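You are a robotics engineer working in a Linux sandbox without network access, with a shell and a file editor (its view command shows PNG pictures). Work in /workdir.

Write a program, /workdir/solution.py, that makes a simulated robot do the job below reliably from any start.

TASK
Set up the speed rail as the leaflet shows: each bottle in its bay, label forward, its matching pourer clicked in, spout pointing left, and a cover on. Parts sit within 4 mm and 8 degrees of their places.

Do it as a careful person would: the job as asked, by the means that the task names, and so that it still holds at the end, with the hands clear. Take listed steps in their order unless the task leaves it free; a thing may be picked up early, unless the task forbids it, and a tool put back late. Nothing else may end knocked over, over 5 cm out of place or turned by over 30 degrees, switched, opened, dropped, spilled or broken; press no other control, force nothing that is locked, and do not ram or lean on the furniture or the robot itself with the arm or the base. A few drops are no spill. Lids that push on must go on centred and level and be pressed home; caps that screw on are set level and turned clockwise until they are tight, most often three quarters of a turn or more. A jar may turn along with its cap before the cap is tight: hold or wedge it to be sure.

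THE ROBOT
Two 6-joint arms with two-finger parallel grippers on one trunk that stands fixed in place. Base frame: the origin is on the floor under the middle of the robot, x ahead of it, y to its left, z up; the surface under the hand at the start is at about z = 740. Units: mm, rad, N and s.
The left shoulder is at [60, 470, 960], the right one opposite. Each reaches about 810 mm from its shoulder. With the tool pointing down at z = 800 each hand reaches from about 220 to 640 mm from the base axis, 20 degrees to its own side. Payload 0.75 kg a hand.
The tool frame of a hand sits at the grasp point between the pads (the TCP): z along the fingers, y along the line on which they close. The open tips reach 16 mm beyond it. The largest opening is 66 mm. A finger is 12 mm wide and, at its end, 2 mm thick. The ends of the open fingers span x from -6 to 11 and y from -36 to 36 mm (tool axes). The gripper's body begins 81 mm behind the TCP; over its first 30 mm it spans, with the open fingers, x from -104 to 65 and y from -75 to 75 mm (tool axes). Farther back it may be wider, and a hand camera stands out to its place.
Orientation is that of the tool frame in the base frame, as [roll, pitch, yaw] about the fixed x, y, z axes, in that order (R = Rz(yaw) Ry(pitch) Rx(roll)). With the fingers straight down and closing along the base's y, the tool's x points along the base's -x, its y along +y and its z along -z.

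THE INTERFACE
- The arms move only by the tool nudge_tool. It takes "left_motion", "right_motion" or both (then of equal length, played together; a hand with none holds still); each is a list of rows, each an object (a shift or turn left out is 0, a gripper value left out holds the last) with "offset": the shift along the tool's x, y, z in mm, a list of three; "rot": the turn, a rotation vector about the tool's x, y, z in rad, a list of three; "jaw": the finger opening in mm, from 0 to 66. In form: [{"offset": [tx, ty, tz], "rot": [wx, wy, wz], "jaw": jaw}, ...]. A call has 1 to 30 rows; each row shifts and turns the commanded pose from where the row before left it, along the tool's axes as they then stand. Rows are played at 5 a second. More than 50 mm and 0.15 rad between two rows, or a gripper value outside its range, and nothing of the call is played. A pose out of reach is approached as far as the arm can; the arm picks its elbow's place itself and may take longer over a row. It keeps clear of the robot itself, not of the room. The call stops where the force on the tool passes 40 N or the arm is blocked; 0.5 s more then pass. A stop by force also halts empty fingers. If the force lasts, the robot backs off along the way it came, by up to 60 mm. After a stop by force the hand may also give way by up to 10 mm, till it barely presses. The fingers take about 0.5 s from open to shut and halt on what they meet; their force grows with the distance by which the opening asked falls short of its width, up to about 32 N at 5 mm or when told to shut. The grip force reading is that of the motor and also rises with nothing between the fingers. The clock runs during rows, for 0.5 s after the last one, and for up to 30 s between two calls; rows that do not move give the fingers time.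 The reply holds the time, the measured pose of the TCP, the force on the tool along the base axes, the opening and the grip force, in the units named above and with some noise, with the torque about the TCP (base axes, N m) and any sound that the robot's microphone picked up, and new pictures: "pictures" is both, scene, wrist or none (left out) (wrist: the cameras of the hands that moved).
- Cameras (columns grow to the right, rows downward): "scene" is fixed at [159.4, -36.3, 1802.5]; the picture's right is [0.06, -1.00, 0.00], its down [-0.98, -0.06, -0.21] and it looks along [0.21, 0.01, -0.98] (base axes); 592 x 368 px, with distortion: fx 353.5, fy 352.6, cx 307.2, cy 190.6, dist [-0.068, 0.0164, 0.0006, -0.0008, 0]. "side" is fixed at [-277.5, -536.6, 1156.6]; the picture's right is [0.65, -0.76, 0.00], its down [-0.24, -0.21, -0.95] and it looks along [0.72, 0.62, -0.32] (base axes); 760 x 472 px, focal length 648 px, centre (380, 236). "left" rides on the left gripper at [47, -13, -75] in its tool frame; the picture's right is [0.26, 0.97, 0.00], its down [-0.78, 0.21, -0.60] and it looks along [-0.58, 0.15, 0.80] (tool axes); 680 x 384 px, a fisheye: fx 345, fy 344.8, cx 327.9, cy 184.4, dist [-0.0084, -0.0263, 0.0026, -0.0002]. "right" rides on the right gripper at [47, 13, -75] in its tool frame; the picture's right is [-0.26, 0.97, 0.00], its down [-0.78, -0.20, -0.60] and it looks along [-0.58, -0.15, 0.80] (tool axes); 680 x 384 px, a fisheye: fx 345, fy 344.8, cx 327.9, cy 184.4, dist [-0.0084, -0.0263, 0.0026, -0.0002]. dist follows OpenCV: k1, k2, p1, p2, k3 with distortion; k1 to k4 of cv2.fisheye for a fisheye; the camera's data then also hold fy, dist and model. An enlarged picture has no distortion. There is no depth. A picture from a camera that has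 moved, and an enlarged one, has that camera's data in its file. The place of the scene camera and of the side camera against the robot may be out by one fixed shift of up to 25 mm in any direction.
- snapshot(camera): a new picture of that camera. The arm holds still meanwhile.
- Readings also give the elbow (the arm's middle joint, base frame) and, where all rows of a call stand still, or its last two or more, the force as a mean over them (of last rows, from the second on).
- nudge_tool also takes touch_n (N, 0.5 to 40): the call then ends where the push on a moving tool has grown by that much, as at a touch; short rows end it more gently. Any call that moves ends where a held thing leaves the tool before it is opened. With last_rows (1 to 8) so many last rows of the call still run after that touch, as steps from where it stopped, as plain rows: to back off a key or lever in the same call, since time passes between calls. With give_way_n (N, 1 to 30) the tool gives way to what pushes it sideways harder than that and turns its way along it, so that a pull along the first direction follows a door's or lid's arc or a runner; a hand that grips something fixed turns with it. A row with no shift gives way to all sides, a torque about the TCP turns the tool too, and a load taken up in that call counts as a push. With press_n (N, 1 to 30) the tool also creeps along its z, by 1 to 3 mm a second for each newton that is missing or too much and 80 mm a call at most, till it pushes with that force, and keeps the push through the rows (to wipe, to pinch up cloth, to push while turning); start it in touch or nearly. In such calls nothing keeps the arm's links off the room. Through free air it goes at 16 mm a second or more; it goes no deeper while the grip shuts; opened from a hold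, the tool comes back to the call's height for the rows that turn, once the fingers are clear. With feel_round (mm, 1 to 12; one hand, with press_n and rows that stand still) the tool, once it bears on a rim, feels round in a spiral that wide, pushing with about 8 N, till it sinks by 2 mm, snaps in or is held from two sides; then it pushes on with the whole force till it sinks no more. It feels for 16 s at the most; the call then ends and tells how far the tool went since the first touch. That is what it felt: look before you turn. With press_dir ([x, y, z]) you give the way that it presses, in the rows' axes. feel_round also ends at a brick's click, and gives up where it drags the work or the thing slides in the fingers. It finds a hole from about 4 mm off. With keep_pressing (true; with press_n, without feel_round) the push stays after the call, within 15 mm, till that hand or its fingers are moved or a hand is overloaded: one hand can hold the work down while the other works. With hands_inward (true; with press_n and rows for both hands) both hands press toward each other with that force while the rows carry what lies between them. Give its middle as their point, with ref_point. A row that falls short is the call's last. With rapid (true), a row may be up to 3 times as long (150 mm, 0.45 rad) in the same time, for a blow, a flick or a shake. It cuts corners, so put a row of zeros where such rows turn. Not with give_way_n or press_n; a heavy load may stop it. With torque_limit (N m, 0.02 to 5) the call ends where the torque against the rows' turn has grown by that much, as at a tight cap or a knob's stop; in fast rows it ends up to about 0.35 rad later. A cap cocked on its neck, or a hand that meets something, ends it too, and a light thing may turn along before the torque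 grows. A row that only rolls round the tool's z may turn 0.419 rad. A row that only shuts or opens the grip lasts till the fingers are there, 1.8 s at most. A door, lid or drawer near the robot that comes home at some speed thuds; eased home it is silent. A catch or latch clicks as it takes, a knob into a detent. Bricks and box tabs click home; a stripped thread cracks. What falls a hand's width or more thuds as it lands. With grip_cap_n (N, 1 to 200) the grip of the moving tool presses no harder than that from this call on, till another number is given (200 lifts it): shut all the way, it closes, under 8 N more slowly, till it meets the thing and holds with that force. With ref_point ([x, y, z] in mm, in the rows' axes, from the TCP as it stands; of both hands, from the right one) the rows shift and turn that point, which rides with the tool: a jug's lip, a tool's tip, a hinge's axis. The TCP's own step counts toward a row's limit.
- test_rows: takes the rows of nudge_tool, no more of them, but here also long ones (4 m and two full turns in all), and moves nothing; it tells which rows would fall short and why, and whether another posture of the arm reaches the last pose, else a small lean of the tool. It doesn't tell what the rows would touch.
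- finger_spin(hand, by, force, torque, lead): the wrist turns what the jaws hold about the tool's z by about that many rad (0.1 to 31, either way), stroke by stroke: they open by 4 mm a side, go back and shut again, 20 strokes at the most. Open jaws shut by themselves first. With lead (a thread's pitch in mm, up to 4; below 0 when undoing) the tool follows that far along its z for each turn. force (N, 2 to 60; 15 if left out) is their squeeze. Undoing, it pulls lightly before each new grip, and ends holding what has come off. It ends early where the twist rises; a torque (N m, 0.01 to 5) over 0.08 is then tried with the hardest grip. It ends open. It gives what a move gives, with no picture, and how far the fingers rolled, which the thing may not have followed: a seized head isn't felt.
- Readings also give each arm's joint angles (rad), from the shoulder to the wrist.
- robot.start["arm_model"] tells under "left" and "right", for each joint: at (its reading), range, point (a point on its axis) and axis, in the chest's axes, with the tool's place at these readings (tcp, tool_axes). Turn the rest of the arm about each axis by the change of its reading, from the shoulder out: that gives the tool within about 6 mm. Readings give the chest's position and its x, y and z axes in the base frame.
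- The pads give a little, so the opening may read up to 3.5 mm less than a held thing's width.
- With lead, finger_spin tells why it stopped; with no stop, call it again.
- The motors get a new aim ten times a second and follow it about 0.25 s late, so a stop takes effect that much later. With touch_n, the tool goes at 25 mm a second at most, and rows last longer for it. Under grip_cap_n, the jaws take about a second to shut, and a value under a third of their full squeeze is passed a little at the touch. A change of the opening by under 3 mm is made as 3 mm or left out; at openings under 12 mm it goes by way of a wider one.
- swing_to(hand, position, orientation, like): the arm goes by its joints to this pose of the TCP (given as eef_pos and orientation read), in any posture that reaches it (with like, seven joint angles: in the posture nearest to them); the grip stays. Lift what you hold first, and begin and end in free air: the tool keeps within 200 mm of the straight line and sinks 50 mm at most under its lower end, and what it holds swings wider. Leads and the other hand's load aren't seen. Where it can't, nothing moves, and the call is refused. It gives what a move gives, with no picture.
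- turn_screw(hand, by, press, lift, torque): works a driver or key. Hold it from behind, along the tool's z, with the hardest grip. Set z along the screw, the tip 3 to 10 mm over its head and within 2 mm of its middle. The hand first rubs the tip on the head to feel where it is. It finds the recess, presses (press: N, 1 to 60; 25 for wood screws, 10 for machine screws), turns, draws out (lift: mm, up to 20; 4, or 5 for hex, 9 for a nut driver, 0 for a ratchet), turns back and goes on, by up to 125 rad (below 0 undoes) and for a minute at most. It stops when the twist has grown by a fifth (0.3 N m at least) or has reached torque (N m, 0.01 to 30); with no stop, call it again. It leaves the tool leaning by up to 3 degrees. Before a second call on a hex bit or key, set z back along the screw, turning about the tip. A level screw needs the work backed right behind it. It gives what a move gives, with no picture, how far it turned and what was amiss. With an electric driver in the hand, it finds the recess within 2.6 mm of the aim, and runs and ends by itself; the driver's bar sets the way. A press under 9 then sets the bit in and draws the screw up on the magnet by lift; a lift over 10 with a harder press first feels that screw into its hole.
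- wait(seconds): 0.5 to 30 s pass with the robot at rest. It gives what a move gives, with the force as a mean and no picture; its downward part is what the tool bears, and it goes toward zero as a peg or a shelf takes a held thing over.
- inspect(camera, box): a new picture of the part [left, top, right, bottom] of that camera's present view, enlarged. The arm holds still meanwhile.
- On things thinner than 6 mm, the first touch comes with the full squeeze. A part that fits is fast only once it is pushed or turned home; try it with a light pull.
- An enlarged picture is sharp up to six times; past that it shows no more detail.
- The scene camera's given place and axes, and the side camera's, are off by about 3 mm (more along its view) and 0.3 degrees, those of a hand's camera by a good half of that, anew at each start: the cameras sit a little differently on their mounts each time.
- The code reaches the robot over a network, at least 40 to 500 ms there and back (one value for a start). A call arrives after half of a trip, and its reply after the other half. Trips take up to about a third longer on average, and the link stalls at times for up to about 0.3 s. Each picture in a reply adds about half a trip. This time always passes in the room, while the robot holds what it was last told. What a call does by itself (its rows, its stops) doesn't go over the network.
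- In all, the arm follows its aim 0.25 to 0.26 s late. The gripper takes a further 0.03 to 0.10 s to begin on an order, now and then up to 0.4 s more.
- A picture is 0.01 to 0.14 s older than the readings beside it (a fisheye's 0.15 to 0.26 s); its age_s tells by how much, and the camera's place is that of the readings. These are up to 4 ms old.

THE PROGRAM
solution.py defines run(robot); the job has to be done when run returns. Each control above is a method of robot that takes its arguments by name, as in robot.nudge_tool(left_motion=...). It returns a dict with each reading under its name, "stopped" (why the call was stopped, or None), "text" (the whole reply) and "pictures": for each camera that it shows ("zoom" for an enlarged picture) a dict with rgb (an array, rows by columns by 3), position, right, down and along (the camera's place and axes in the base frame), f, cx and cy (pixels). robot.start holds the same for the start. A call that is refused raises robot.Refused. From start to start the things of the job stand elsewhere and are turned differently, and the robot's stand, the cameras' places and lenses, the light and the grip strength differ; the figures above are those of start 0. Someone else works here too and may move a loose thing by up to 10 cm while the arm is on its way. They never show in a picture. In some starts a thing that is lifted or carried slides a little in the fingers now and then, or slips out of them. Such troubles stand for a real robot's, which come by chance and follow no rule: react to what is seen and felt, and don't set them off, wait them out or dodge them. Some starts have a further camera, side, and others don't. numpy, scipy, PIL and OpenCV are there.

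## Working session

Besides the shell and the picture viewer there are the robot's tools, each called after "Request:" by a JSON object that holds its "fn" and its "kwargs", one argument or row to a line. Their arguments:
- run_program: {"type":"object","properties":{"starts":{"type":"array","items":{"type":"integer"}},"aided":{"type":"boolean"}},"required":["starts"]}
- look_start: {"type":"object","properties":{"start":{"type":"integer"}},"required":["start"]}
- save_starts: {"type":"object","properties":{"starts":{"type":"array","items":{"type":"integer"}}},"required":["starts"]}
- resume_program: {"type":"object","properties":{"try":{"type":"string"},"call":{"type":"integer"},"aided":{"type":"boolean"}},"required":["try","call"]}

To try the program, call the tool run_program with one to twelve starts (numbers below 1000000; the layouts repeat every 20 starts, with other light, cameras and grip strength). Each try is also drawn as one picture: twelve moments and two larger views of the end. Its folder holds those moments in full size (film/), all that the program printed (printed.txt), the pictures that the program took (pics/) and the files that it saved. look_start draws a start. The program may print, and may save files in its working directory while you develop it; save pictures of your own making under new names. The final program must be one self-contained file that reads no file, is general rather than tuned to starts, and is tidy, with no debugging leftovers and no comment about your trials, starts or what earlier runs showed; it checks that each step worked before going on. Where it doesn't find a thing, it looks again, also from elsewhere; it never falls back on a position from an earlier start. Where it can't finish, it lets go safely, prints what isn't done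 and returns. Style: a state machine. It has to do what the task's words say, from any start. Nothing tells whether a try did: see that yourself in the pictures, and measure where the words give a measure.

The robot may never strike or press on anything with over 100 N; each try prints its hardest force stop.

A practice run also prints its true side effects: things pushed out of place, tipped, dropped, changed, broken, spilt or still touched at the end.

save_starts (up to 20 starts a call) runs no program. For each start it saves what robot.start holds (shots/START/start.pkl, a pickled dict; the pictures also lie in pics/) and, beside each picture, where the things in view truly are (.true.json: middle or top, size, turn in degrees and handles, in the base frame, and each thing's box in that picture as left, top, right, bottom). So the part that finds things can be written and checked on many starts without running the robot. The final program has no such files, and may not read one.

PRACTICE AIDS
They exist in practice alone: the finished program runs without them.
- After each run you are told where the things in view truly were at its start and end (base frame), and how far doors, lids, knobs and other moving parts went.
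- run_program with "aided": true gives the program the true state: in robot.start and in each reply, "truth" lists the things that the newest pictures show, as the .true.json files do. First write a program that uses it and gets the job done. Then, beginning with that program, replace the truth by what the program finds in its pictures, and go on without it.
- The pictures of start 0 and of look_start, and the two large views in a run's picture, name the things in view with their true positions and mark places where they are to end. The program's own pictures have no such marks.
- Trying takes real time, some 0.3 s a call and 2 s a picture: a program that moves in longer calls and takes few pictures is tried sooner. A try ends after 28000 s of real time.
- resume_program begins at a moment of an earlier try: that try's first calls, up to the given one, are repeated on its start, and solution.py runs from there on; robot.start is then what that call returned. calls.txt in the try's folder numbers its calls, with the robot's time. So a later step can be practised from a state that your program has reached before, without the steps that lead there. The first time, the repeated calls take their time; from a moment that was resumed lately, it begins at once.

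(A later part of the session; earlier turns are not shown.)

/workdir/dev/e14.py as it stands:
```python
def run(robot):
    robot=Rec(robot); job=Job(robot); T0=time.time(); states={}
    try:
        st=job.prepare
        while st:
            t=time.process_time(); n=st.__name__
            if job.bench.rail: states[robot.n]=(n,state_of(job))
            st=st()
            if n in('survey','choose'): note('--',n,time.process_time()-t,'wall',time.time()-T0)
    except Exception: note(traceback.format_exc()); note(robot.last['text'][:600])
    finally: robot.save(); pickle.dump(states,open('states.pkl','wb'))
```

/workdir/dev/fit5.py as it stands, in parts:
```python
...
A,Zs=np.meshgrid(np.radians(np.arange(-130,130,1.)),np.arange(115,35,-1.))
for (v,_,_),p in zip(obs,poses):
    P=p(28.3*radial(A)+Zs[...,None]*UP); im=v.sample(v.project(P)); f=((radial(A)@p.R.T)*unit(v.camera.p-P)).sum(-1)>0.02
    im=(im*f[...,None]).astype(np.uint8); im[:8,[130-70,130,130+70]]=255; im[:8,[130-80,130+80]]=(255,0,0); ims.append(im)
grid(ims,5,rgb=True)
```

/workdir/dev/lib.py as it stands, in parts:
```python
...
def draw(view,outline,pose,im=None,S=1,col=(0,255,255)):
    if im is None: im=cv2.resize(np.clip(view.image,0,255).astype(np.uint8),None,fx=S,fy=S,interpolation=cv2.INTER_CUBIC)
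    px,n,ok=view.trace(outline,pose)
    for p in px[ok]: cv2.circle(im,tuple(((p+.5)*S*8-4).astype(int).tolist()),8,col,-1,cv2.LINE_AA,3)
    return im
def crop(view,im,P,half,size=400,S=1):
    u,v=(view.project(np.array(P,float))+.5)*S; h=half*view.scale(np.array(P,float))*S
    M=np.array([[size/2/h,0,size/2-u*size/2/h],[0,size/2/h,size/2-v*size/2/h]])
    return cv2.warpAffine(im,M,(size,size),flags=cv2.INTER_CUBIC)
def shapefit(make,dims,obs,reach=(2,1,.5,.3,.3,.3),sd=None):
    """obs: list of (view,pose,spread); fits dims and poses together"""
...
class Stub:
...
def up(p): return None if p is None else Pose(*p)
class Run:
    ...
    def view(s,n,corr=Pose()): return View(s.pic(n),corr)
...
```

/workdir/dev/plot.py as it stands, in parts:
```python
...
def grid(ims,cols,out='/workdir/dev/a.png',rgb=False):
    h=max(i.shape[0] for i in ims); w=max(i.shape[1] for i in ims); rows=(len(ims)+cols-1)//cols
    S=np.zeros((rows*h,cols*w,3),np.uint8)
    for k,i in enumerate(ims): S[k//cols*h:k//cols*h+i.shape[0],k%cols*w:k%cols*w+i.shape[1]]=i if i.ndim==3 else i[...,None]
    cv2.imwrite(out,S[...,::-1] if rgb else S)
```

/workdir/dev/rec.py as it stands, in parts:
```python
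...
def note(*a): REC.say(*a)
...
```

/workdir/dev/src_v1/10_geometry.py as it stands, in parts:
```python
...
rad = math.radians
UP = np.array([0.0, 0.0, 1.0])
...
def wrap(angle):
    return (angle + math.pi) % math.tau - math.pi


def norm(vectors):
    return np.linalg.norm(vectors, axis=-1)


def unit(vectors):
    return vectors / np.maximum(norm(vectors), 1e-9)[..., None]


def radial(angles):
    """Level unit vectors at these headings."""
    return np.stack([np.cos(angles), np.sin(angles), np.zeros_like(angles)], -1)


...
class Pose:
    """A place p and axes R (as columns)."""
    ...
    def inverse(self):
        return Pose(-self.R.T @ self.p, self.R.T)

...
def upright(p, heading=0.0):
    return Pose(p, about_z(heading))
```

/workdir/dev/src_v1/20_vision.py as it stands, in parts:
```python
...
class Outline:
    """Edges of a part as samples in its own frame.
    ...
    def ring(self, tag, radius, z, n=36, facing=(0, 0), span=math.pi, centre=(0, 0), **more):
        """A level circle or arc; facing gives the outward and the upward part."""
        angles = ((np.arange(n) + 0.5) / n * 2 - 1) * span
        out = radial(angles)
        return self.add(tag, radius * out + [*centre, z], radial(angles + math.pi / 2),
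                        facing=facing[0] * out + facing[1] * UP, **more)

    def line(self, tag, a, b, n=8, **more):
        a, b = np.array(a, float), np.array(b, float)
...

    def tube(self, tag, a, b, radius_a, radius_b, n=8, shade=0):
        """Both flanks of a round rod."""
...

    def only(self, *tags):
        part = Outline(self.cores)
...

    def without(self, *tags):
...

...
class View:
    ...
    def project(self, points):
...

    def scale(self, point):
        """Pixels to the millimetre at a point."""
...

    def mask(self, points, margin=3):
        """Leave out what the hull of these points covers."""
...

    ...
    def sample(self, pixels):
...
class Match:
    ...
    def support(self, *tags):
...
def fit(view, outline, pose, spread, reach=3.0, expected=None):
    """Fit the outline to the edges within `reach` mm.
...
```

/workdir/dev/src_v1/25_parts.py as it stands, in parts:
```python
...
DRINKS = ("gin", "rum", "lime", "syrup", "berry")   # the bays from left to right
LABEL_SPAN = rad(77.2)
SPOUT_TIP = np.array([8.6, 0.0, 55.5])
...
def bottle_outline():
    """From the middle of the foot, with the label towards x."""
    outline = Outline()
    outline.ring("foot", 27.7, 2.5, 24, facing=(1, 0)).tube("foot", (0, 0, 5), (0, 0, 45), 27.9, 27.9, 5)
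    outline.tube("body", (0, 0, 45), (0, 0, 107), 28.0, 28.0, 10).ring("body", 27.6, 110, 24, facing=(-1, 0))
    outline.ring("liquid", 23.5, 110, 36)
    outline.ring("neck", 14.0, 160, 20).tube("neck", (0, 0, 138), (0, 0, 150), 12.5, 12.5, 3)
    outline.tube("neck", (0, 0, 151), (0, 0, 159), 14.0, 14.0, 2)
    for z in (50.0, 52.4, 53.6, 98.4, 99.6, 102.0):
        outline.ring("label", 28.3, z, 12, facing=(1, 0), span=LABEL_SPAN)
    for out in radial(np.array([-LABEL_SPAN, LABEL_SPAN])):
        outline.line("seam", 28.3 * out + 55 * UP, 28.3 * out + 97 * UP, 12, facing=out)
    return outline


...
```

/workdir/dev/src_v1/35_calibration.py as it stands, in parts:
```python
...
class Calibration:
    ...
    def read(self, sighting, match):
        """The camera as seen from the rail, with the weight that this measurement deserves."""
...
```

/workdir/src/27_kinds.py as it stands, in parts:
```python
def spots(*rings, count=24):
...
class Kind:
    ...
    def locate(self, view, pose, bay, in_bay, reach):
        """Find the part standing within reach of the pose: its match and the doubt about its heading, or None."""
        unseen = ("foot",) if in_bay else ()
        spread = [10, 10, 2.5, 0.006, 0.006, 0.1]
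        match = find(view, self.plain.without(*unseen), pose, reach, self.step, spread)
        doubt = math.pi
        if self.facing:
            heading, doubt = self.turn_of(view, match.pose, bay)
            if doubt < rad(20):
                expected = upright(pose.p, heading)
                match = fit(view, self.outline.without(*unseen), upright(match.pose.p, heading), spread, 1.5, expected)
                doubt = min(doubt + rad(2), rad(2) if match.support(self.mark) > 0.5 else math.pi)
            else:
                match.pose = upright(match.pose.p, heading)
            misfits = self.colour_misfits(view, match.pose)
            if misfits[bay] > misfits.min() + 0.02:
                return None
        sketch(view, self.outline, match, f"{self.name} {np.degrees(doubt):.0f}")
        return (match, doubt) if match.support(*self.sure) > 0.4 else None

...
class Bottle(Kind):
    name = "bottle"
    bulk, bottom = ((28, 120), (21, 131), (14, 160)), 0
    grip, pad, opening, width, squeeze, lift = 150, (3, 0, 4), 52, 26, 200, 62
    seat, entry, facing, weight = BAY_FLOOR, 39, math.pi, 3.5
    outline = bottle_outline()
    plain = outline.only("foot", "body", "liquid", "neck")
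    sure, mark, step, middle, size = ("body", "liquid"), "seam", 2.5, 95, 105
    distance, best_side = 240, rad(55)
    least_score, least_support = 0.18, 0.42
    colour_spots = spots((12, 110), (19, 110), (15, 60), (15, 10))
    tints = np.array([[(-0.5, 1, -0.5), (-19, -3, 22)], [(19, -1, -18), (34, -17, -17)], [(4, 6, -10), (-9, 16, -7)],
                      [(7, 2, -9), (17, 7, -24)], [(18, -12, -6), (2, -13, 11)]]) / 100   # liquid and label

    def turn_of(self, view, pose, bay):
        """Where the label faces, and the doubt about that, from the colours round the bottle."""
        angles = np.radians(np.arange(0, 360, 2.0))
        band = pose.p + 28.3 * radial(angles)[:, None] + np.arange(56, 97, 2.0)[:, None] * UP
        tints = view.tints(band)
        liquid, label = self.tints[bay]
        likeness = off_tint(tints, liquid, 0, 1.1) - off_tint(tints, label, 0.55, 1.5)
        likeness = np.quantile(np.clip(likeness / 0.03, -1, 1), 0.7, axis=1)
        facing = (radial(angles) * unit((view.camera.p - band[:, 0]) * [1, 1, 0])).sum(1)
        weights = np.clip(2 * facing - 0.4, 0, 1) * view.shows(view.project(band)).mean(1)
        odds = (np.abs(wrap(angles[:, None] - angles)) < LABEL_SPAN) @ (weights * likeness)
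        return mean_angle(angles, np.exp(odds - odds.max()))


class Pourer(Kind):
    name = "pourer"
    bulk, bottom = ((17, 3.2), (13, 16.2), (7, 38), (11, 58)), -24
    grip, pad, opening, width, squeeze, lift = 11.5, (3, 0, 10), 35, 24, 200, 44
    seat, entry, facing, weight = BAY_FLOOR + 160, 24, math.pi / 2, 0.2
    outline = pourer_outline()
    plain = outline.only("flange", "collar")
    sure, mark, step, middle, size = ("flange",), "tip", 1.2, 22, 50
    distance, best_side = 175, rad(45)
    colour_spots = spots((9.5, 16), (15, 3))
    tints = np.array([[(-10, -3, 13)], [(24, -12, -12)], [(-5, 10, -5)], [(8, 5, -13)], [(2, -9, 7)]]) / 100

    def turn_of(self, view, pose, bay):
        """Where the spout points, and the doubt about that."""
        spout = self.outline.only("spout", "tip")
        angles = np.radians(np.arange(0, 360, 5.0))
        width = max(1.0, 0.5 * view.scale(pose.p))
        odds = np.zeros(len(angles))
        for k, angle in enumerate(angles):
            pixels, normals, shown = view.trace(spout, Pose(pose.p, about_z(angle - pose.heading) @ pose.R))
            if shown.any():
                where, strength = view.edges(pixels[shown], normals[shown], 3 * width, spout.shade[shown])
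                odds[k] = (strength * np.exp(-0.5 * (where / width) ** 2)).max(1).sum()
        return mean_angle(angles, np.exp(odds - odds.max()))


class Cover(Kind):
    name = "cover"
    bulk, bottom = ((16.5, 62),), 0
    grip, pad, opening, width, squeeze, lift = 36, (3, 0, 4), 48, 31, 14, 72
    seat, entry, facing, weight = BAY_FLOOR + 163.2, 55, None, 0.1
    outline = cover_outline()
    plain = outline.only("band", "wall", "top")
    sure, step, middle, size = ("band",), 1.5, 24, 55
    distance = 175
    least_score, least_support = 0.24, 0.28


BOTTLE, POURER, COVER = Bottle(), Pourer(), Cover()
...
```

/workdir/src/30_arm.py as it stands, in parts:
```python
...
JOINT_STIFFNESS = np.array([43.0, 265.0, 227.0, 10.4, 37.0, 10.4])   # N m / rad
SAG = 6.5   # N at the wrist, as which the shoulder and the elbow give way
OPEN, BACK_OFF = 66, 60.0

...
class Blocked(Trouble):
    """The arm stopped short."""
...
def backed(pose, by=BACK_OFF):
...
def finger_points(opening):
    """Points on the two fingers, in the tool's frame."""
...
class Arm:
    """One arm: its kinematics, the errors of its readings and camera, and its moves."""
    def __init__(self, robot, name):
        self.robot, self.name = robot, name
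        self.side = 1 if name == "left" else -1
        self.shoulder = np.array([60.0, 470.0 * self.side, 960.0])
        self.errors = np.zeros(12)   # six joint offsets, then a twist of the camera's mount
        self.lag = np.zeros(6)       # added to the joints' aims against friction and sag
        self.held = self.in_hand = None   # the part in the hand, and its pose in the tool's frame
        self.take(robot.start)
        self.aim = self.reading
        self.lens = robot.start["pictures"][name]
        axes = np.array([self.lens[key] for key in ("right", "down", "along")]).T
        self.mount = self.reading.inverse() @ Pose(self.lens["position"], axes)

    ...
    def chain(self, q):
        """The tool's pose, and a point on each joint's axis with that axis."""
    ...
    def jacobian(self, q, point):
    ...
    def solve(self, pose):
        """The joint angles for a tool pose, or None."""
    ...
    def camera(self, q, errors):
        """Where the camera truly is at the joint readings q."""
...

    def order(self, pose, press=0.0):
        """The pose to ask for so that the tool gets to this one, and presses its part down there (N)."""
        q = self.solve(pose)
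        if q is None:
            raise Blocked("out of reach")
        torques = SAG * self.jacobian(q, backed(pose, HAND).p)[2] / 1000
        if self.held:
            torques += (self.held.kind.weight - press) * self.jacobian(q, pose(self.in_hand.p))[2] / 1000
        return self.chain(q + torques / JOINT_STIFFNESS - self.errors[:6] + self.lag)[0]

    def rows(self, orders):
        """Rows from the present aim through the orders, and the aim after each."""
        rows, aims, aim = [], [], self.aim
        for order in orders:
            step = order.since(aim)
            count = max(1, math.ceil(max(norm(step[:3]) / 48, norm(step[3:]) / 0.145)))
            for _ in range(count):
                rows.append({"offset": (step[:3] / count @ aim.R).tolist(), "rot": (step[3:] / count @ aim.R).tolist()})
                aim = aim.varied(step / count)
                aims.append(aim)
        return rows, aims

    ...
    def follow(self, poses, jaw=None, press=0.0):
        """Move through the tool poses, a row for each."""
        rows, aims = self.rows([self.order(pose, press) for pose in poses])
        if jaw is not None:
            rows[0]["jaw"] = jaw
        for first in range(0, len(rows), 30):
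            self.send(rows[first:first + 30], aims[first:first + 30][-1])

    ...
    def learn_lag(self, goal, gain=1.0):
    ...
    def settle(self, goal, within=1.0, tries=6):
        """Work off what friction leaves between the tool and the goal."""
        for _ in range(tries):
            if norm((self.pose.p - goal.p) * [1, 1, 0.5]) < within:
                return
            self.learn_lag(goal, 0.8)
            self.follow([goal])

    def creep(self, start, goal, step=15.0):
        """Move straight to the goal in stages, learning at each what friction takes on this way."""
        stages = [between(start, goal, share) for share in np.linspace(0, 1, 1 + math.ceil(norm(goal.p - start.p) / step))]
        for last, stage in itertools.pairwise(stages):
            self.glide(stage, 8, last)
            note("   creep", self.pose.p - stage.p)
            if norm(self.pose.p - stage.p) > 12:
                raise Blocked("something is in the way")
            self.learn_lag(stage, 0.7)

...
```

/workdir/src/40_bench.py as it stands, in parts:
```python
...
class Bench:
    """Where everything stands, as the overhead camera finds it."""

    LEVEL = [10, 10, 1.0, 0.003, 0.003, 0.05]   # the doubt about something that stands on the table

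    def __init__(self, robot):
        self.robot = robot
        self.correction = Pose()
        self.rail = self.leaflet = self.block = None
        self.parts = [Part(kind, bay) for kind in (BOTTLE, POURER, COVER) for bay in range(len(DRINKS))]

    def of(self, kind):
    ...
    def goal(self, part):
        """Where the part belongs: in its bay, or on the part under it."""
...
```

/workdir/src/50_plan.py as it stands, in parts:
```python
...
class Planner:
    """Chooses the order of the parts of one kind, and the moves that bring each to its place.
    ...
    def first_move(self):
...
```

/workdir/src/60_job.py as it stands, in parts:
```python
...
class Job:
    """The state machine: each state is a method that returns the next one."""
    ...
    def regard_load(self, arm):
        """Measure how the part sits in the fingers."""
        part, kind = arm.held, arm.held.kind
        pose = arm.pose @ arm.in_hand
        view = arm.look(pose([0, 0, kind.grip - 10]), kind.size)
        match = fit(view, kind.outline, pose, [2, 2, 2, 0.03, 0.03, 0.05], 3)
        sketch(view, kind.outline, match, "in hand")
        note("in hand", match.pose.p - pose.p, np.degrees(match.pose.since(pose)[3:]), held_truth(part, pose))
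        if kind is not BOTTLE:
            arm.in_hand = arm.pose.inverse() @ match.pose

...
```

View /workdir/dev/a.png

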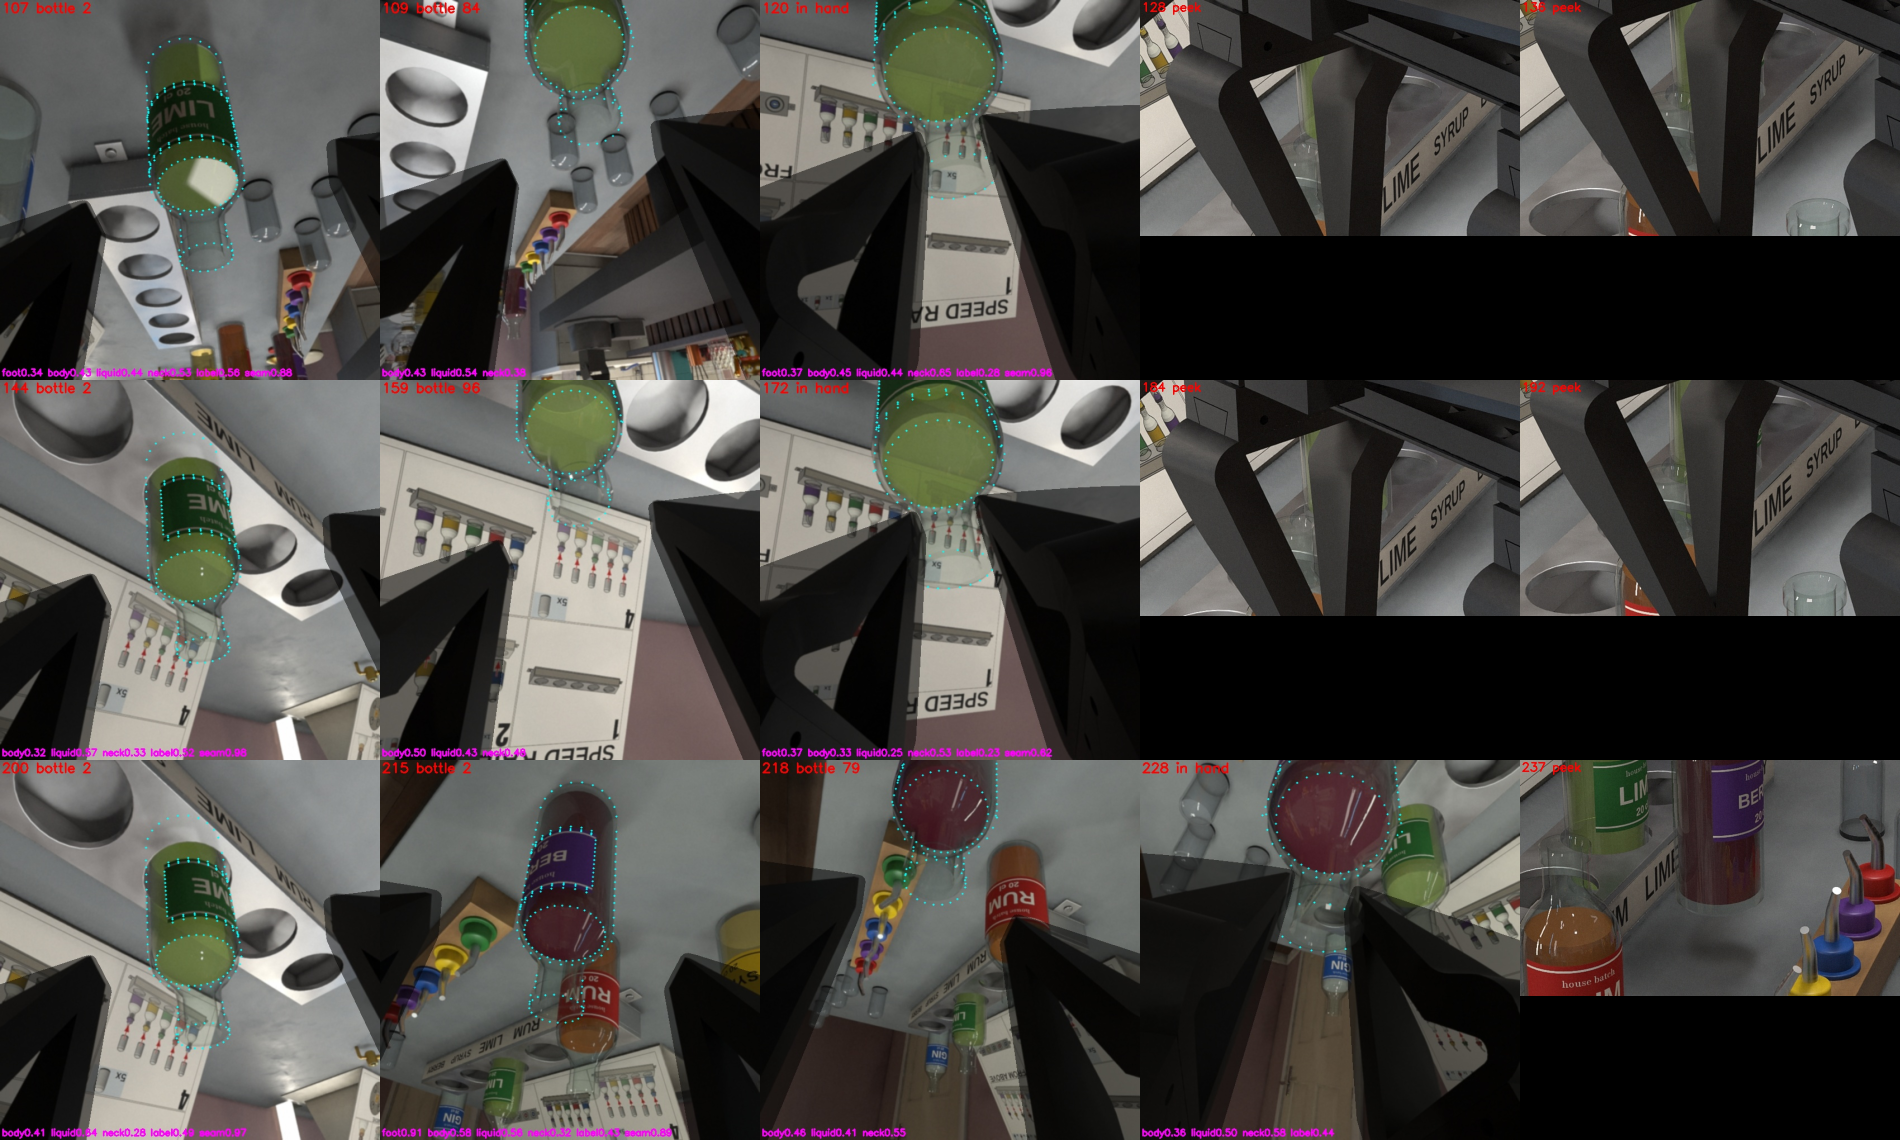

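```bash
cd /workdir; cat >> dev/lib.py <<'EOF'
def sights(runs,prefix):
    out=[]
    for run in runs:
        R=Run(run)
        for n,label,cam,ps in R.extra:
            if label.startswith(prefix) and n in R.files:
                v=R.view(n); v.camera=up(cam); o=R.log[n-1][3]; name=R.log[n-1][2]['camera']
                if name!='scene':
                    a=Arm(Stub(R.start),name); tool=v.camera@v.given.inverse()@Pose(o[name+'_eef_pos'],Rotation.from_euler('xyz',o[name+'_orientation']).as_matrix()) if name+'_eef_pos' in o else None
                    if tool:
                        for f in finger_points(o[name+'_gripper_width']): v.mask(tool(f),2.5*v.scale(tool.p))
                out.append((run,n,label,v,up(ps),o.get('truth')))
    return out
EOF
cat > dev/t.py <<'EOF'
exec(open('/workdir/dev/lib.py').read())
S=sights(['017_start1','017_start2','018_start0','018_start1'],'bottle')
def make(R,rl,zl,zb,rlab,z0,z1,span,rn,zt,rneck,zs,zlip):
    o=Outline()
    o.ring("foot", R-.3, 2.5, 24, facing=(1, 0)).tube("foot", (0, 0, 5), (0, 0, 45), R, R, 5)
    o.tube("body", (0, 0, 45), (0, 0, 107), R, R, 10).ring("sh", R-.4, zs, 24, facing=(-1, 0))
    o.ring("liqfar", rl, zl, 36, facing=(-1,0)).ring("liqnear", rl, zl, 36, facing=(1,0)).tube('liqside',(0,0,10),(0,0,48),rl,rl,5).ring('liqfoot',rl,zb,24,facing=(1,0))
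    o.ring("neck", rn, zt, 20).tube("neck2", (0, 0, 138), (0, 0, 150), rneck, rneck, 3).tube("lip", (0, 0, 151), (0, 0, 159), rn, rn, 2).ring('lipfoot',rn,zlip,20,facing=(1,0))
    for z in (z0,z0+2.4,z0+3.6,z1-3.6,z1-2.4,z1): o.ring("label", rlab, z, 12, facing=(1, 0), span=rad(span))
    for out in radial(np.radians([-span, span])): o.line("seam", rlab * out + 55 * UP, rlab * out + 97 * UP, 12, facing=out)
    return o
obs=[]
for run,n,label,v,p,T in S:
    if label.split()[1]=='2':
        z=744 if run=='018_start1' and n in(144,200) else 740
        d=(p.p-v.camera.p); q=upright(v.camera.p+d*(z+95-v.camera.p[2])/(p.p[2]+95-v.camera.p[2])*1,p.heading)
        m=p.p+95*UP; s=m-v.camera.p; m2=v.camera.p+s*(z+95-v.camera.p[2])/s[2]
        obs.append((v,upright(m2-95*UP,p.heading),[5,5,.1,.001,.001,.1]))
print(len(obs))
dims=dict(R=28,rl=23.5,zl=110,zb=5,rlab=28.3,z0=50,z1=102,span=77.2,rn=14,zt=160,rneck=12.5,zs=110,zlip=150)
d,poses,mets=shapefit(make,dims,obs,reach=(1.5,1.5,1,1,.7,.5,.5,.4,.4))
print(d)
for k in mets[0]: print(k,np.mean([m.get(k,np.nan) for m in mets if k in m]).round(2),end='; ')
grid([crop(v,draw(v,make(**d),p,S=2),p.p+[0,0,100],62,600,2) for (v,_,_),p in list(zip(obs,poses))[:12:2]],3,rgb=True)
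EOF
python dev/t.py
```

```text
13
{'R': 28.16, 'rl': 23.68, 'zl': 111.47, 'zb': 5.27, 'rlab': 28.22, 'z0': 52.22, 'z1': 101.79, 'span': 77.0, 'rn': 13.98, 'zt': 160.27, 'rneck': 12.59, 'zs': 110.51, 'zlip': 152.45}
foot 0.58; body 0.63; sh 0.22; liqfar 0.58; liqnear 0.67; liqside 0.14; liqfoot 0.28; neck 0.29; neck2 0.51; lip 0.42; lipfoot 0.29; label 0.58; seam 0.91; 
```

View /workdir/dev/a.png

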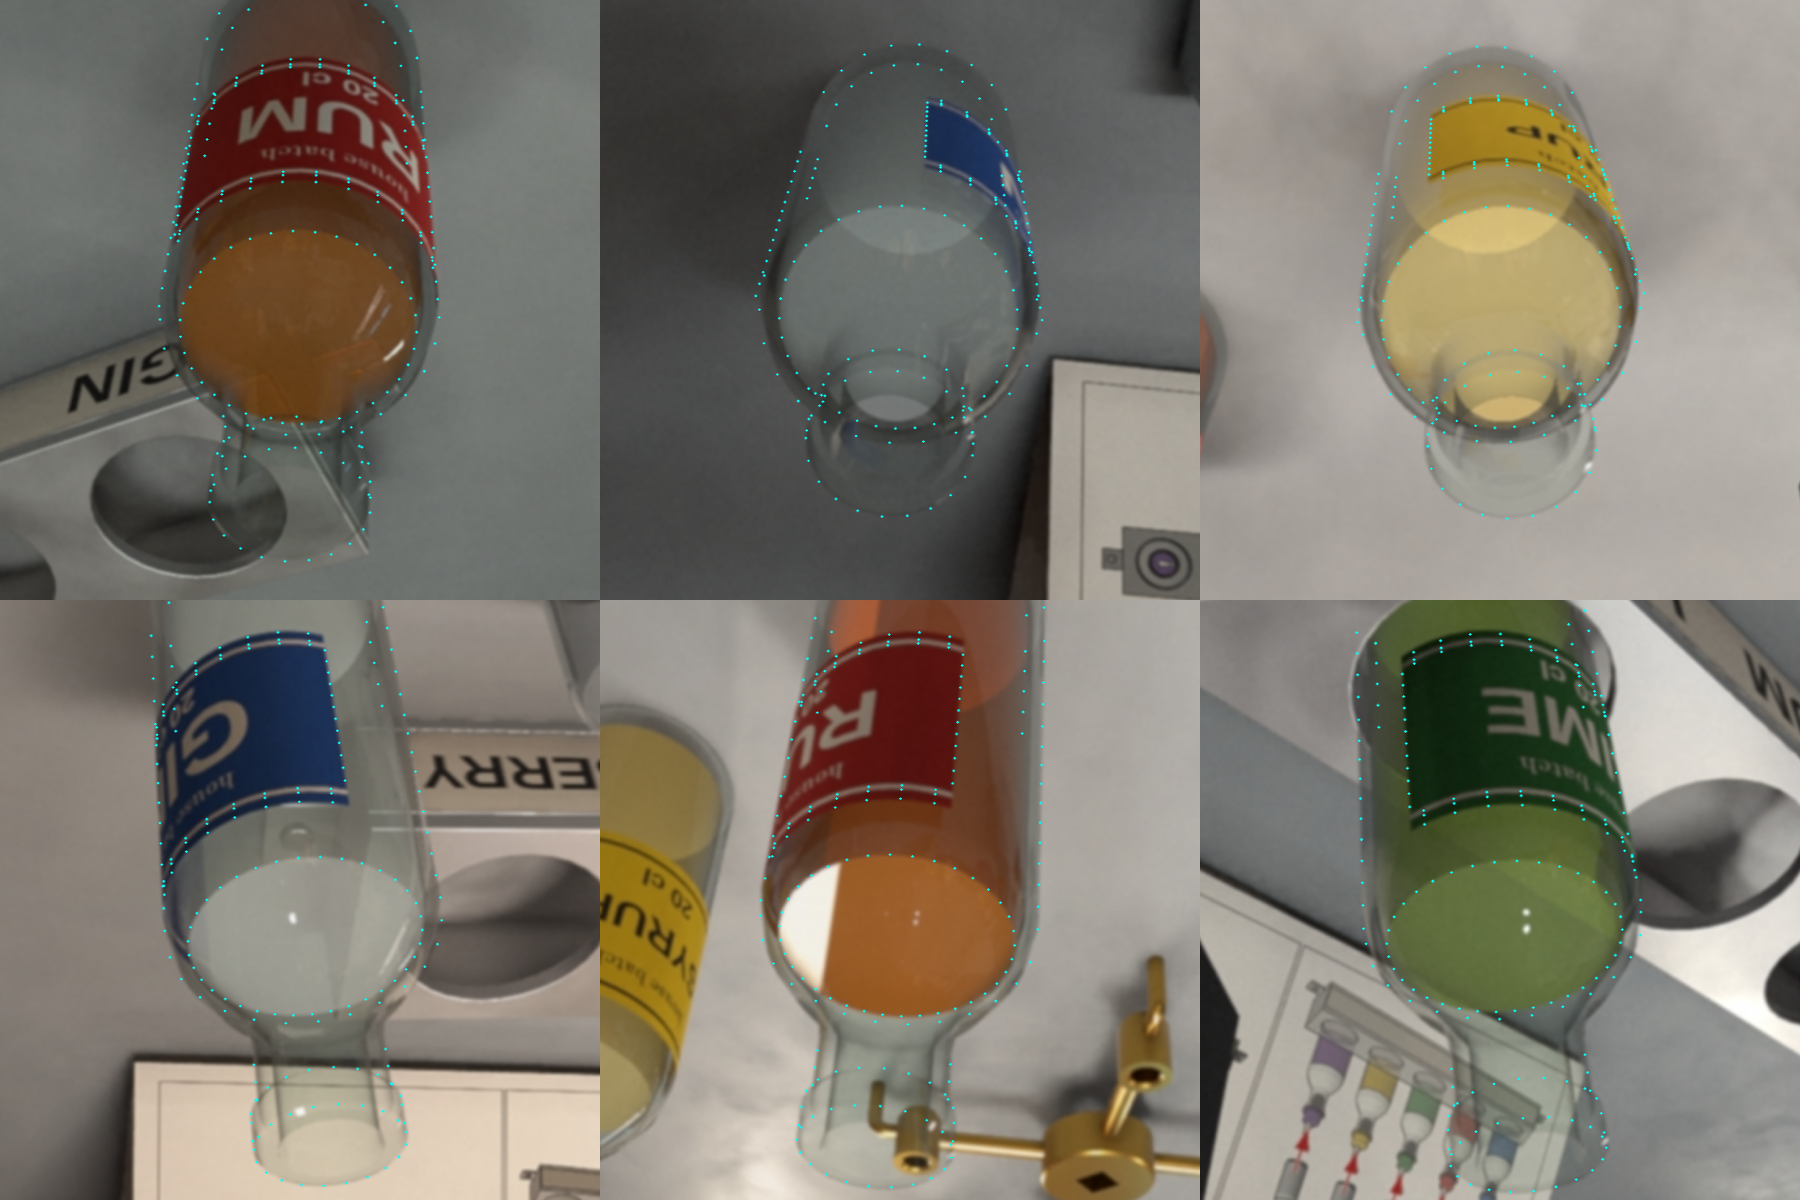

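```bash
cd /workdir; python - <<'EOF'
s=open('dev/t.py').read()
s=s.replace("zs,zlip):","zs,zlip,rs,rb,a,b):").replace("(0,0,48),rl,rl,5).ring('liqfoot',rl,zb","(0,0,106),rs,rs,10).ring('liqfoot',rb,zb").replace("z0+2.4,z0+3.6,z1-3.6,z1-2.4","z0+a,z0+b,z1-b,z1-a")
s=s.replace("rl=23.5,zl=110,zb=5,rlab=28.3,z0=50,z1=102","rs=25.5,rb=25,a=2.2,b=3.4,rl=23.6,zl=111.5,zb=5,rlab=28.3,z0=51,z1=102").replace("zlip=150)","zlip=152)")
open('dev/t.py','w').write(s)
EOF
python dev/t.py
```

```text
13
{'R': 28.15, 'rs': 25.57, 'rb': 25.46, 'a': 0.01, 'b': 2.27, 'rl': 23.61, 'zl': 111.6, 'zb': 8.51, 'rlab': 28.45, 'z0': 54.72, 'z1': 102.36, 'span': 76.75, 'rn': 14.03, 'zt': 160.26, 'rneck': 12.59, 'zs': 110.6, 'zlip': 152.76}
foot 0.63; body 0.62; sh 0.23; liqfar 0.58; liqnear 0.73; liqside 0.42; liqfoot 0.57; neck 0.29; neck2 0.52; lip 0.45; lipfoot 0.3; label 0.71; seam 0.91; 
```

View /workdir/dev/a.png

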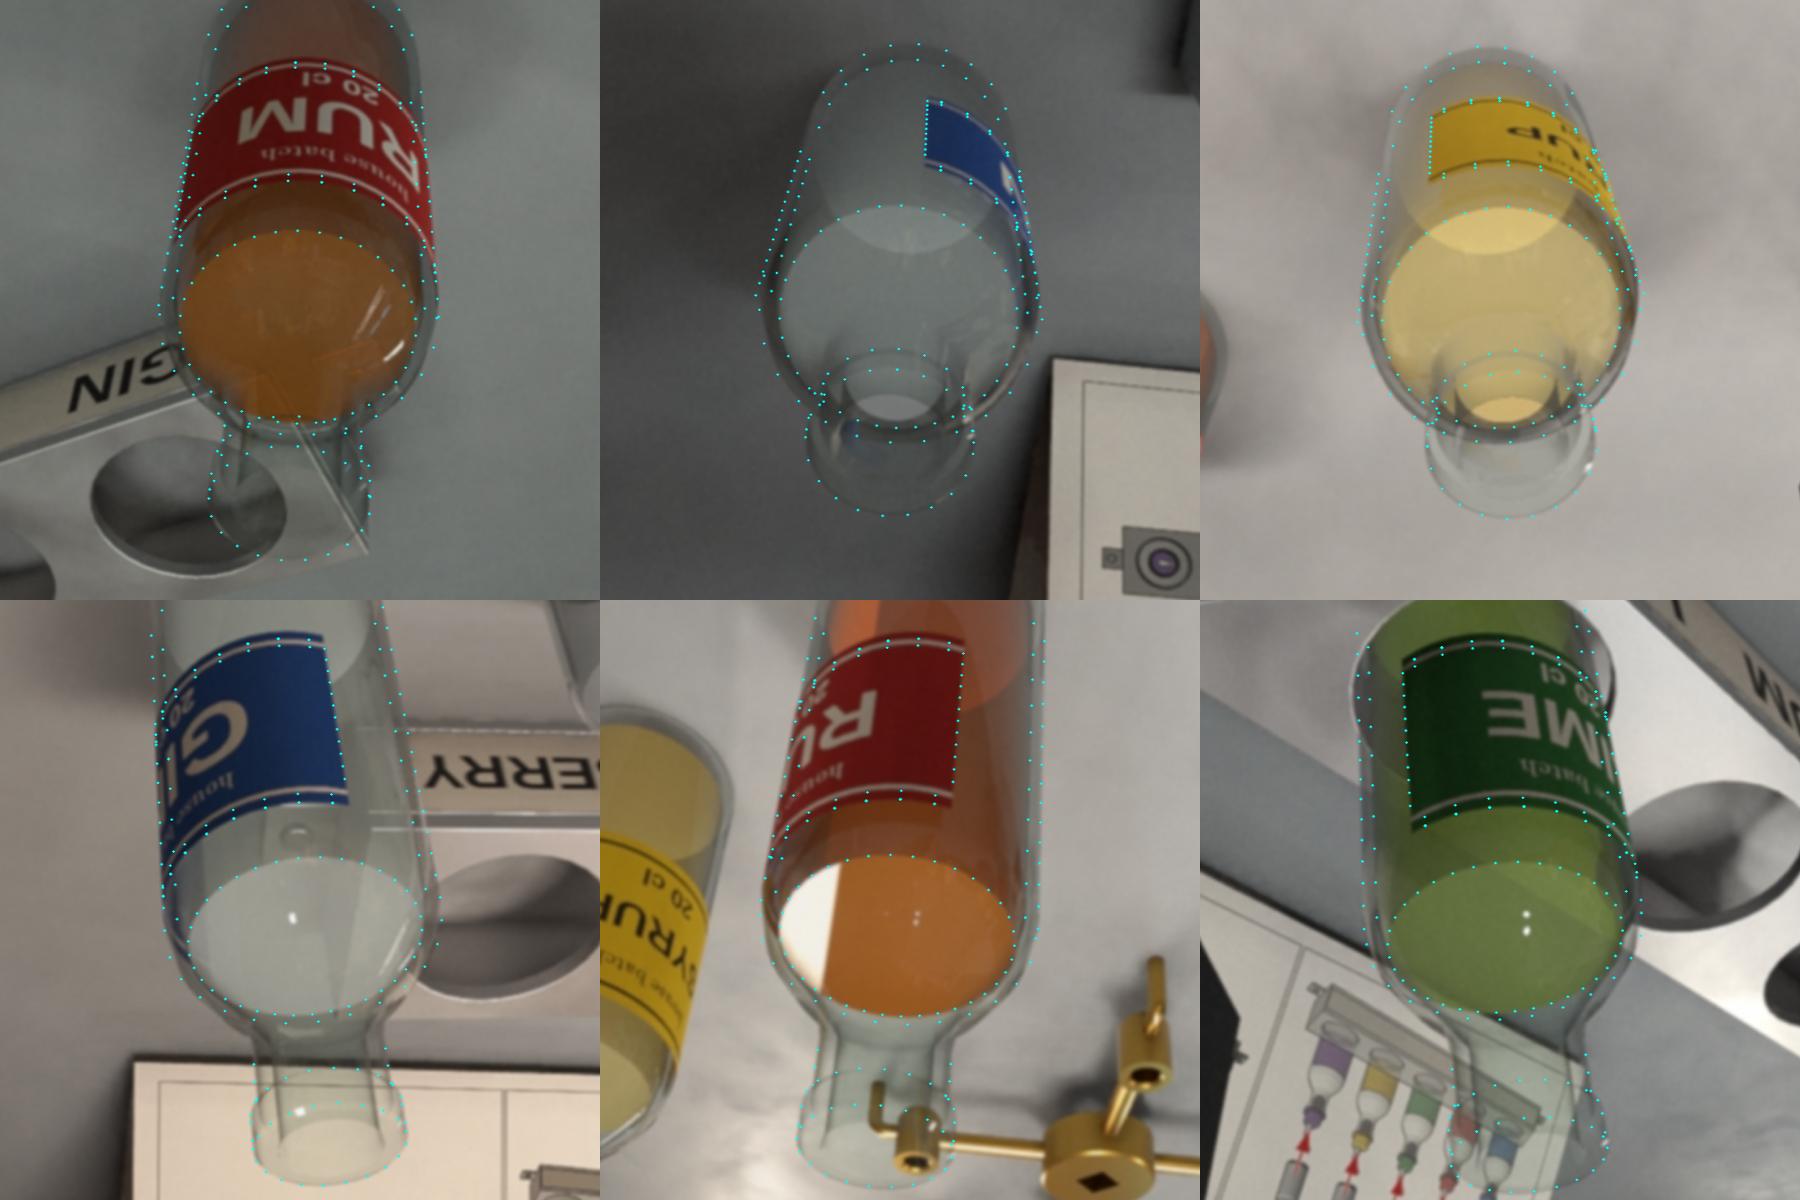

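```bash
cd /workdir; python - <<'EOF'
s=open('dev/t.py').read()
s=s.replace('''    for z in (z0,z0+a,z0+b,z1-b,z1-a,z1): o.ring("label", rlab, z, 12, facing=(1, 0), span=rad(span))\n''','')
s=s.replace("rs=25.5,rb=25,","rs=25.5,rb=25.5,").replace("zb=5,","zb=8.5,")
s=s[:s.index('grid(')]+'''
ims=[]
for (v,_,_),p in zip(obs,poses):
    az=wrap(math.atan2(*(v.camera.p-p.p)[1::-1])-p.heading); a=np.clip(az,-1,1)+np.linspace(-.25,.25,40)
    z=np.arange(46,110,.1); P=p(28.3*radial(a)[None]+z[:,None,None]*UP); im=v.sample(v.project(P)); g=norm(np.gradient(im.mean(1),axis=0)); 
    pk=[round(float(z[i]),1) for i in range(1,len(z)-1) if g[i]>g[i-1] and g[i]>=g[i+1] and g[i]>.2*g.max() and (z[i]<59 or z[i]>96)]
    print(round(np.degrees(np.arcsin(unit(v.camera.p-p.p-75*UP)[2]))),pk)
'''
exec(s)
EOF
```

```text
13
{'R': 28.16, 'rs': 25.6, 'rb': 25.51, 'a': 2.2, 'b': 3.4, 'rl': 23.62, 'zl': 111.54, 'zb': 8.52, 'rlab': 28.77, 'z0': 51.0, 'z1': 102.0, 'span': 76.83, 'rn': 14.1, 'zt': 160.14, 'rneck': 12.59, 'zs': 110.45, 'zlip': 152.88}
foot 0.6; body 0.62; sh 0.21; liqfar 0.58; liqnear 0.68; liqside 0.41; liqfoot 0.5; neck 0.3; neck2 0.5; lip 0.5; lipfoot 0.31; seam 0.88; 57 [46.2, 46.5, 48.9, 50.8, 53.4]
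46 [54.9, 56.2, 98.1, 99.3, 102.3]
69 [54.0, 54.2, 54.7, 57.7, 58.1, 58.9, 96.9, 97.2, 99.7, 102.2, 102.4, 103.2]
28 [52.1, 54.7, 56.2, 98.1, 99.5, 102.3]
69 [50.5, 51.7, 52.0, 52.3, 54.2, 54.5, 57.1, 57.4, 57.6, 97.5, 99.5, 99.7, 101.2, 101.6, 101.9, 102.3]
47 [54.9, 56.3, 98.0, 99.3]
47 [52.2, 54.7, 56.3, 98.0, 99.4, 102.2, 103.5]
48 [52.2, 54.6, 56.3, 98.0, 99.5, 102.2]
48 [52.0, 54.5, 56.3, 97.9, 99.4, 102.2]
47 [52.3, 54.9, 56.5, 98.1, 99.6, 102.4]
45 [51.6, 54.2, 55.7, 97.7, 99.1, 101.9]
45 [51.9, 54.5, 56.0, 97.9, 99.3, 102.0]
47 [54.9, 56.3, 98.1, 99.3, 102.3]
```

```bash
cd /workdir; cat > dev/ed.py <<'EOF'
def sub(f,a,b,c=1):
    f='/workdir/src/'+f; s=open(f).read(); assert a in s,(f,a); open(f,'w').write(s.replace(a,b,c))
def between_(f,a,b,new):
    f='/workdir/src/'+f; s=open(f).read(); i=s.index(a); j=s.index(b,i) if b else len(s); open(f,'w').write(s[:i]+new+s[j:])
EOF
python - <<'EOF'
exec(open('/workdir/dev/ed.py').read())
f='25_parts.py'
between_(f,'''    outline.ring("foot", 27.7''','''    for out in radial(np.array([-LABEL''','''    outline.ring("foot", 27.8, 2.5, 24, facing=(1, 0)).tube("foot", (0, 0, 5), (0, 0, 45), 28.1, 28.1, 5)
    outline.tube("body", (0, 0, 45), (0, 0, 107), 28.1, 28.1, 10).ring("shoulder", 27.7, 110.5, 24, facing=(-1, 0))
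    outline.ring("level", 23.6, 111.5, 48).tube("drink", (0, 0, 45), (0, 0, 108), 25.5, 25.5, 8)
    outline.ring("neck", 14.0, 160, 20).tube("neck", (0, 0, 138), (0, 0, 150), 12.6, 12.6, 3)
    outline.tube("neck", (0, 0, 153), (0, 0, 159), 14.0, 14.0, 2)
    for z in (52.1, 54.7, 56.2, 98.0, 99.4, 102.2):
        outline.ring("label", 28.3, z, 12, facing=(1, 0), span=LABEL_SPAN)
''')
sub(f,"rad(77.2)","rad(77)")
f='27_kinds.py'
sub(f,'outline.only("foot", "body", "liquid", "neck")','outline.without("label", "seam")')
sub(f,'("body", "liquid"), "seam"','("body", "level"), "seam"')
sub(f,"""        spread = [10, 10, 2.5, 0.006, 0.006, 0.1]
""","""        spread = [10, 10, self.height_doubt, 0.002, 0.002, 0.1]
""")
sub(f,"distance, best_side = 240, rad(55)","distance, best_side, height_doubt = 240, rad(60), 0.1")
sub(f,"distance, best_side = 175, rad(45)","distance, best_side, height_doubt = 175, rad(45), 2.5")
sub(f,"    distance = 175","    distance, height_doubt = 175, 2.5")
sub(f,"""                doubt = min(doubt + rad(2), rad(2) if match.support(self.mark) > 0.5 else math.pi)
""","""                doubt = self.doubt_of(view, match) if match.support(self.mark) > 0.5 else doubt + rad(4)
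""")
sub(f,"""    def turn_of(self, view, pose, bay):
        \"\"\"Where the label""","""    def doubt_of(self, view, match):
        \"\"\"A label's end tells the less, the more it is turned away.\"\"\"
        x, y, _ = match.pose.inverse()(view.camera.p)
        return rad(1.5) / max(0.3, math.cos(abs(math.atan2(y, x)) - LABEL_SPAN)) ** 2

    def turn_of(self, view, pose, bay):
        \"\"\"Where the label""")
sub(f,"""    def turn_of(self, view, pose, bay):
        \"\"\"Where the spout""","""    def doubt_of(self, view, match):
        return rad(2)

    def turn_of(self, view, pose, bay):
        \"\"\"Where the spout""")
sub(f,"spots((12, 110), (19, 110)","spots((12, 111), (19, 111)")
f='40_bench.py'
sub(f,"LEVEL = [10, 10, 1.0, 0.003, 0.003, 0.05]","LEVEL = [10, 10, 0.3, 0.003, 0.003, 0.05]")
f='30_arm.py'
sub(f,"SAG = 6.5   # N at the wrist, as which the shoulder and the elbow give way\n","""JOINT_LOAD = np.array([0.0, 11.0, 7.0, 0.0, 1.0, 0.0])   # N at the hand's middle, as which each joint sags
JOINT_FRICTION = np.array([2.5, 2.5, 3.0, 5.0, 3.5, 3.5]) / 1000   # rad, and half of the sag on top
""")
sub(f,"""        self.lag = np.zeros(6)       # added to the joints' aims against friction and sag
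""","""        self.drift = np.zeros(6)     # which way each joint was last driven, from -1 to 1
        self.lag = np.zeros(6)       # added to the joints' aims for what their model leaves out
""")
between_(f,"    def order(self, pose","    def rows(self",'''    def orders(self, poses, press):
        """The poses to ask for so that the tool gets to these, and presses its part down there (N)."""
        orders, last = [], self.q
        for pose in poses:
            q = self.solve(pose)
            if q is None:
                raise Blocked("out of reach")
            self.drift, last = np.clip(self.drift + (q - last) / 0.004, -1, 1), q
            sag = JOINT_LOAD * self.jacobian(q, backed(pose, 130).p)[2] / JOINT_STIFFNESS / 1000
            give = self.jacobian(q, pose(self.in_hand.p) if self.held else pose.p)[2] / JOINT_STIFFNESS / 1000
            sag += self.held.kind.weight * give if self.held else 0
            friction = self.drift * (JOINT_FRICTION + 0.5 * np.abs(sag) * (JOINT_LOAD > 5))
            orders.append(self.chain(q + sag - press * give + friction + self.lag - self.errors[:6])[0])
        return orders

''')
sub(f,"self.rows([self.order(pose, press) for pose in poses])","self.rows(self.orders(poses, press))")
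sub(f,"""            self.learn_lag(goal, 0.8)
            self.follow([goal])""","""            self.learn_lag(goal, 0.6)
            self.follow([goal])
            note("   settle", self.pose.p - goal.p)""")
sub(f,"self.learn_lag(stage, 0.7)","self.learn_lag(stage, 0.5)")
f='60_job.py'
sub(f,"""        match = fit(view, kind.outline, pose, [2, 2, 2, 0.03, 0.03, 0.05], 3)
""","""        match = fit(view, kind.outline, pose, [2, 2, 2, 0.003, 0.003, 0.01] if kind is BOTTLE else [2, 2, 2, 0.03, 0.03, 0.05], 3)
""")
EOF
cat > dev/e15.py <<'EOF'
class Job2(Job):
    def choose(self):
        b=self.bench
        for bay in range(5):
            st=[p for p in b.parts if p.bay==bay]
            if st[0].done and not st[2].done and not getattr(self,'skip',{}).get(bay):
                p=next(p for p in st if not p.done)
                m=p.pose and Planner(b,self.arms,[p],self.shunned).first_move()
                if m:
                    self.move=move=m; note("MOVE", move.part, move.arm.name, np.degrees([wrap(move.heading), move.lean, wrap(move.target.heading - move.part.pose.heading)]), move.part.pose.p, move.target.p, move.to_bay)
                    return self.pick
        if sum(p.done for p in b.of(COVER))>=2: return None
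        return Job.choose(self)
EOF
sed 's/job=Job(robot)/job=Job2(robot)/' dev/e14.py >> dev/e15.py; dev/mk.sh dev/e15.py; python -c "import solution"
```

```text
(no output)
```

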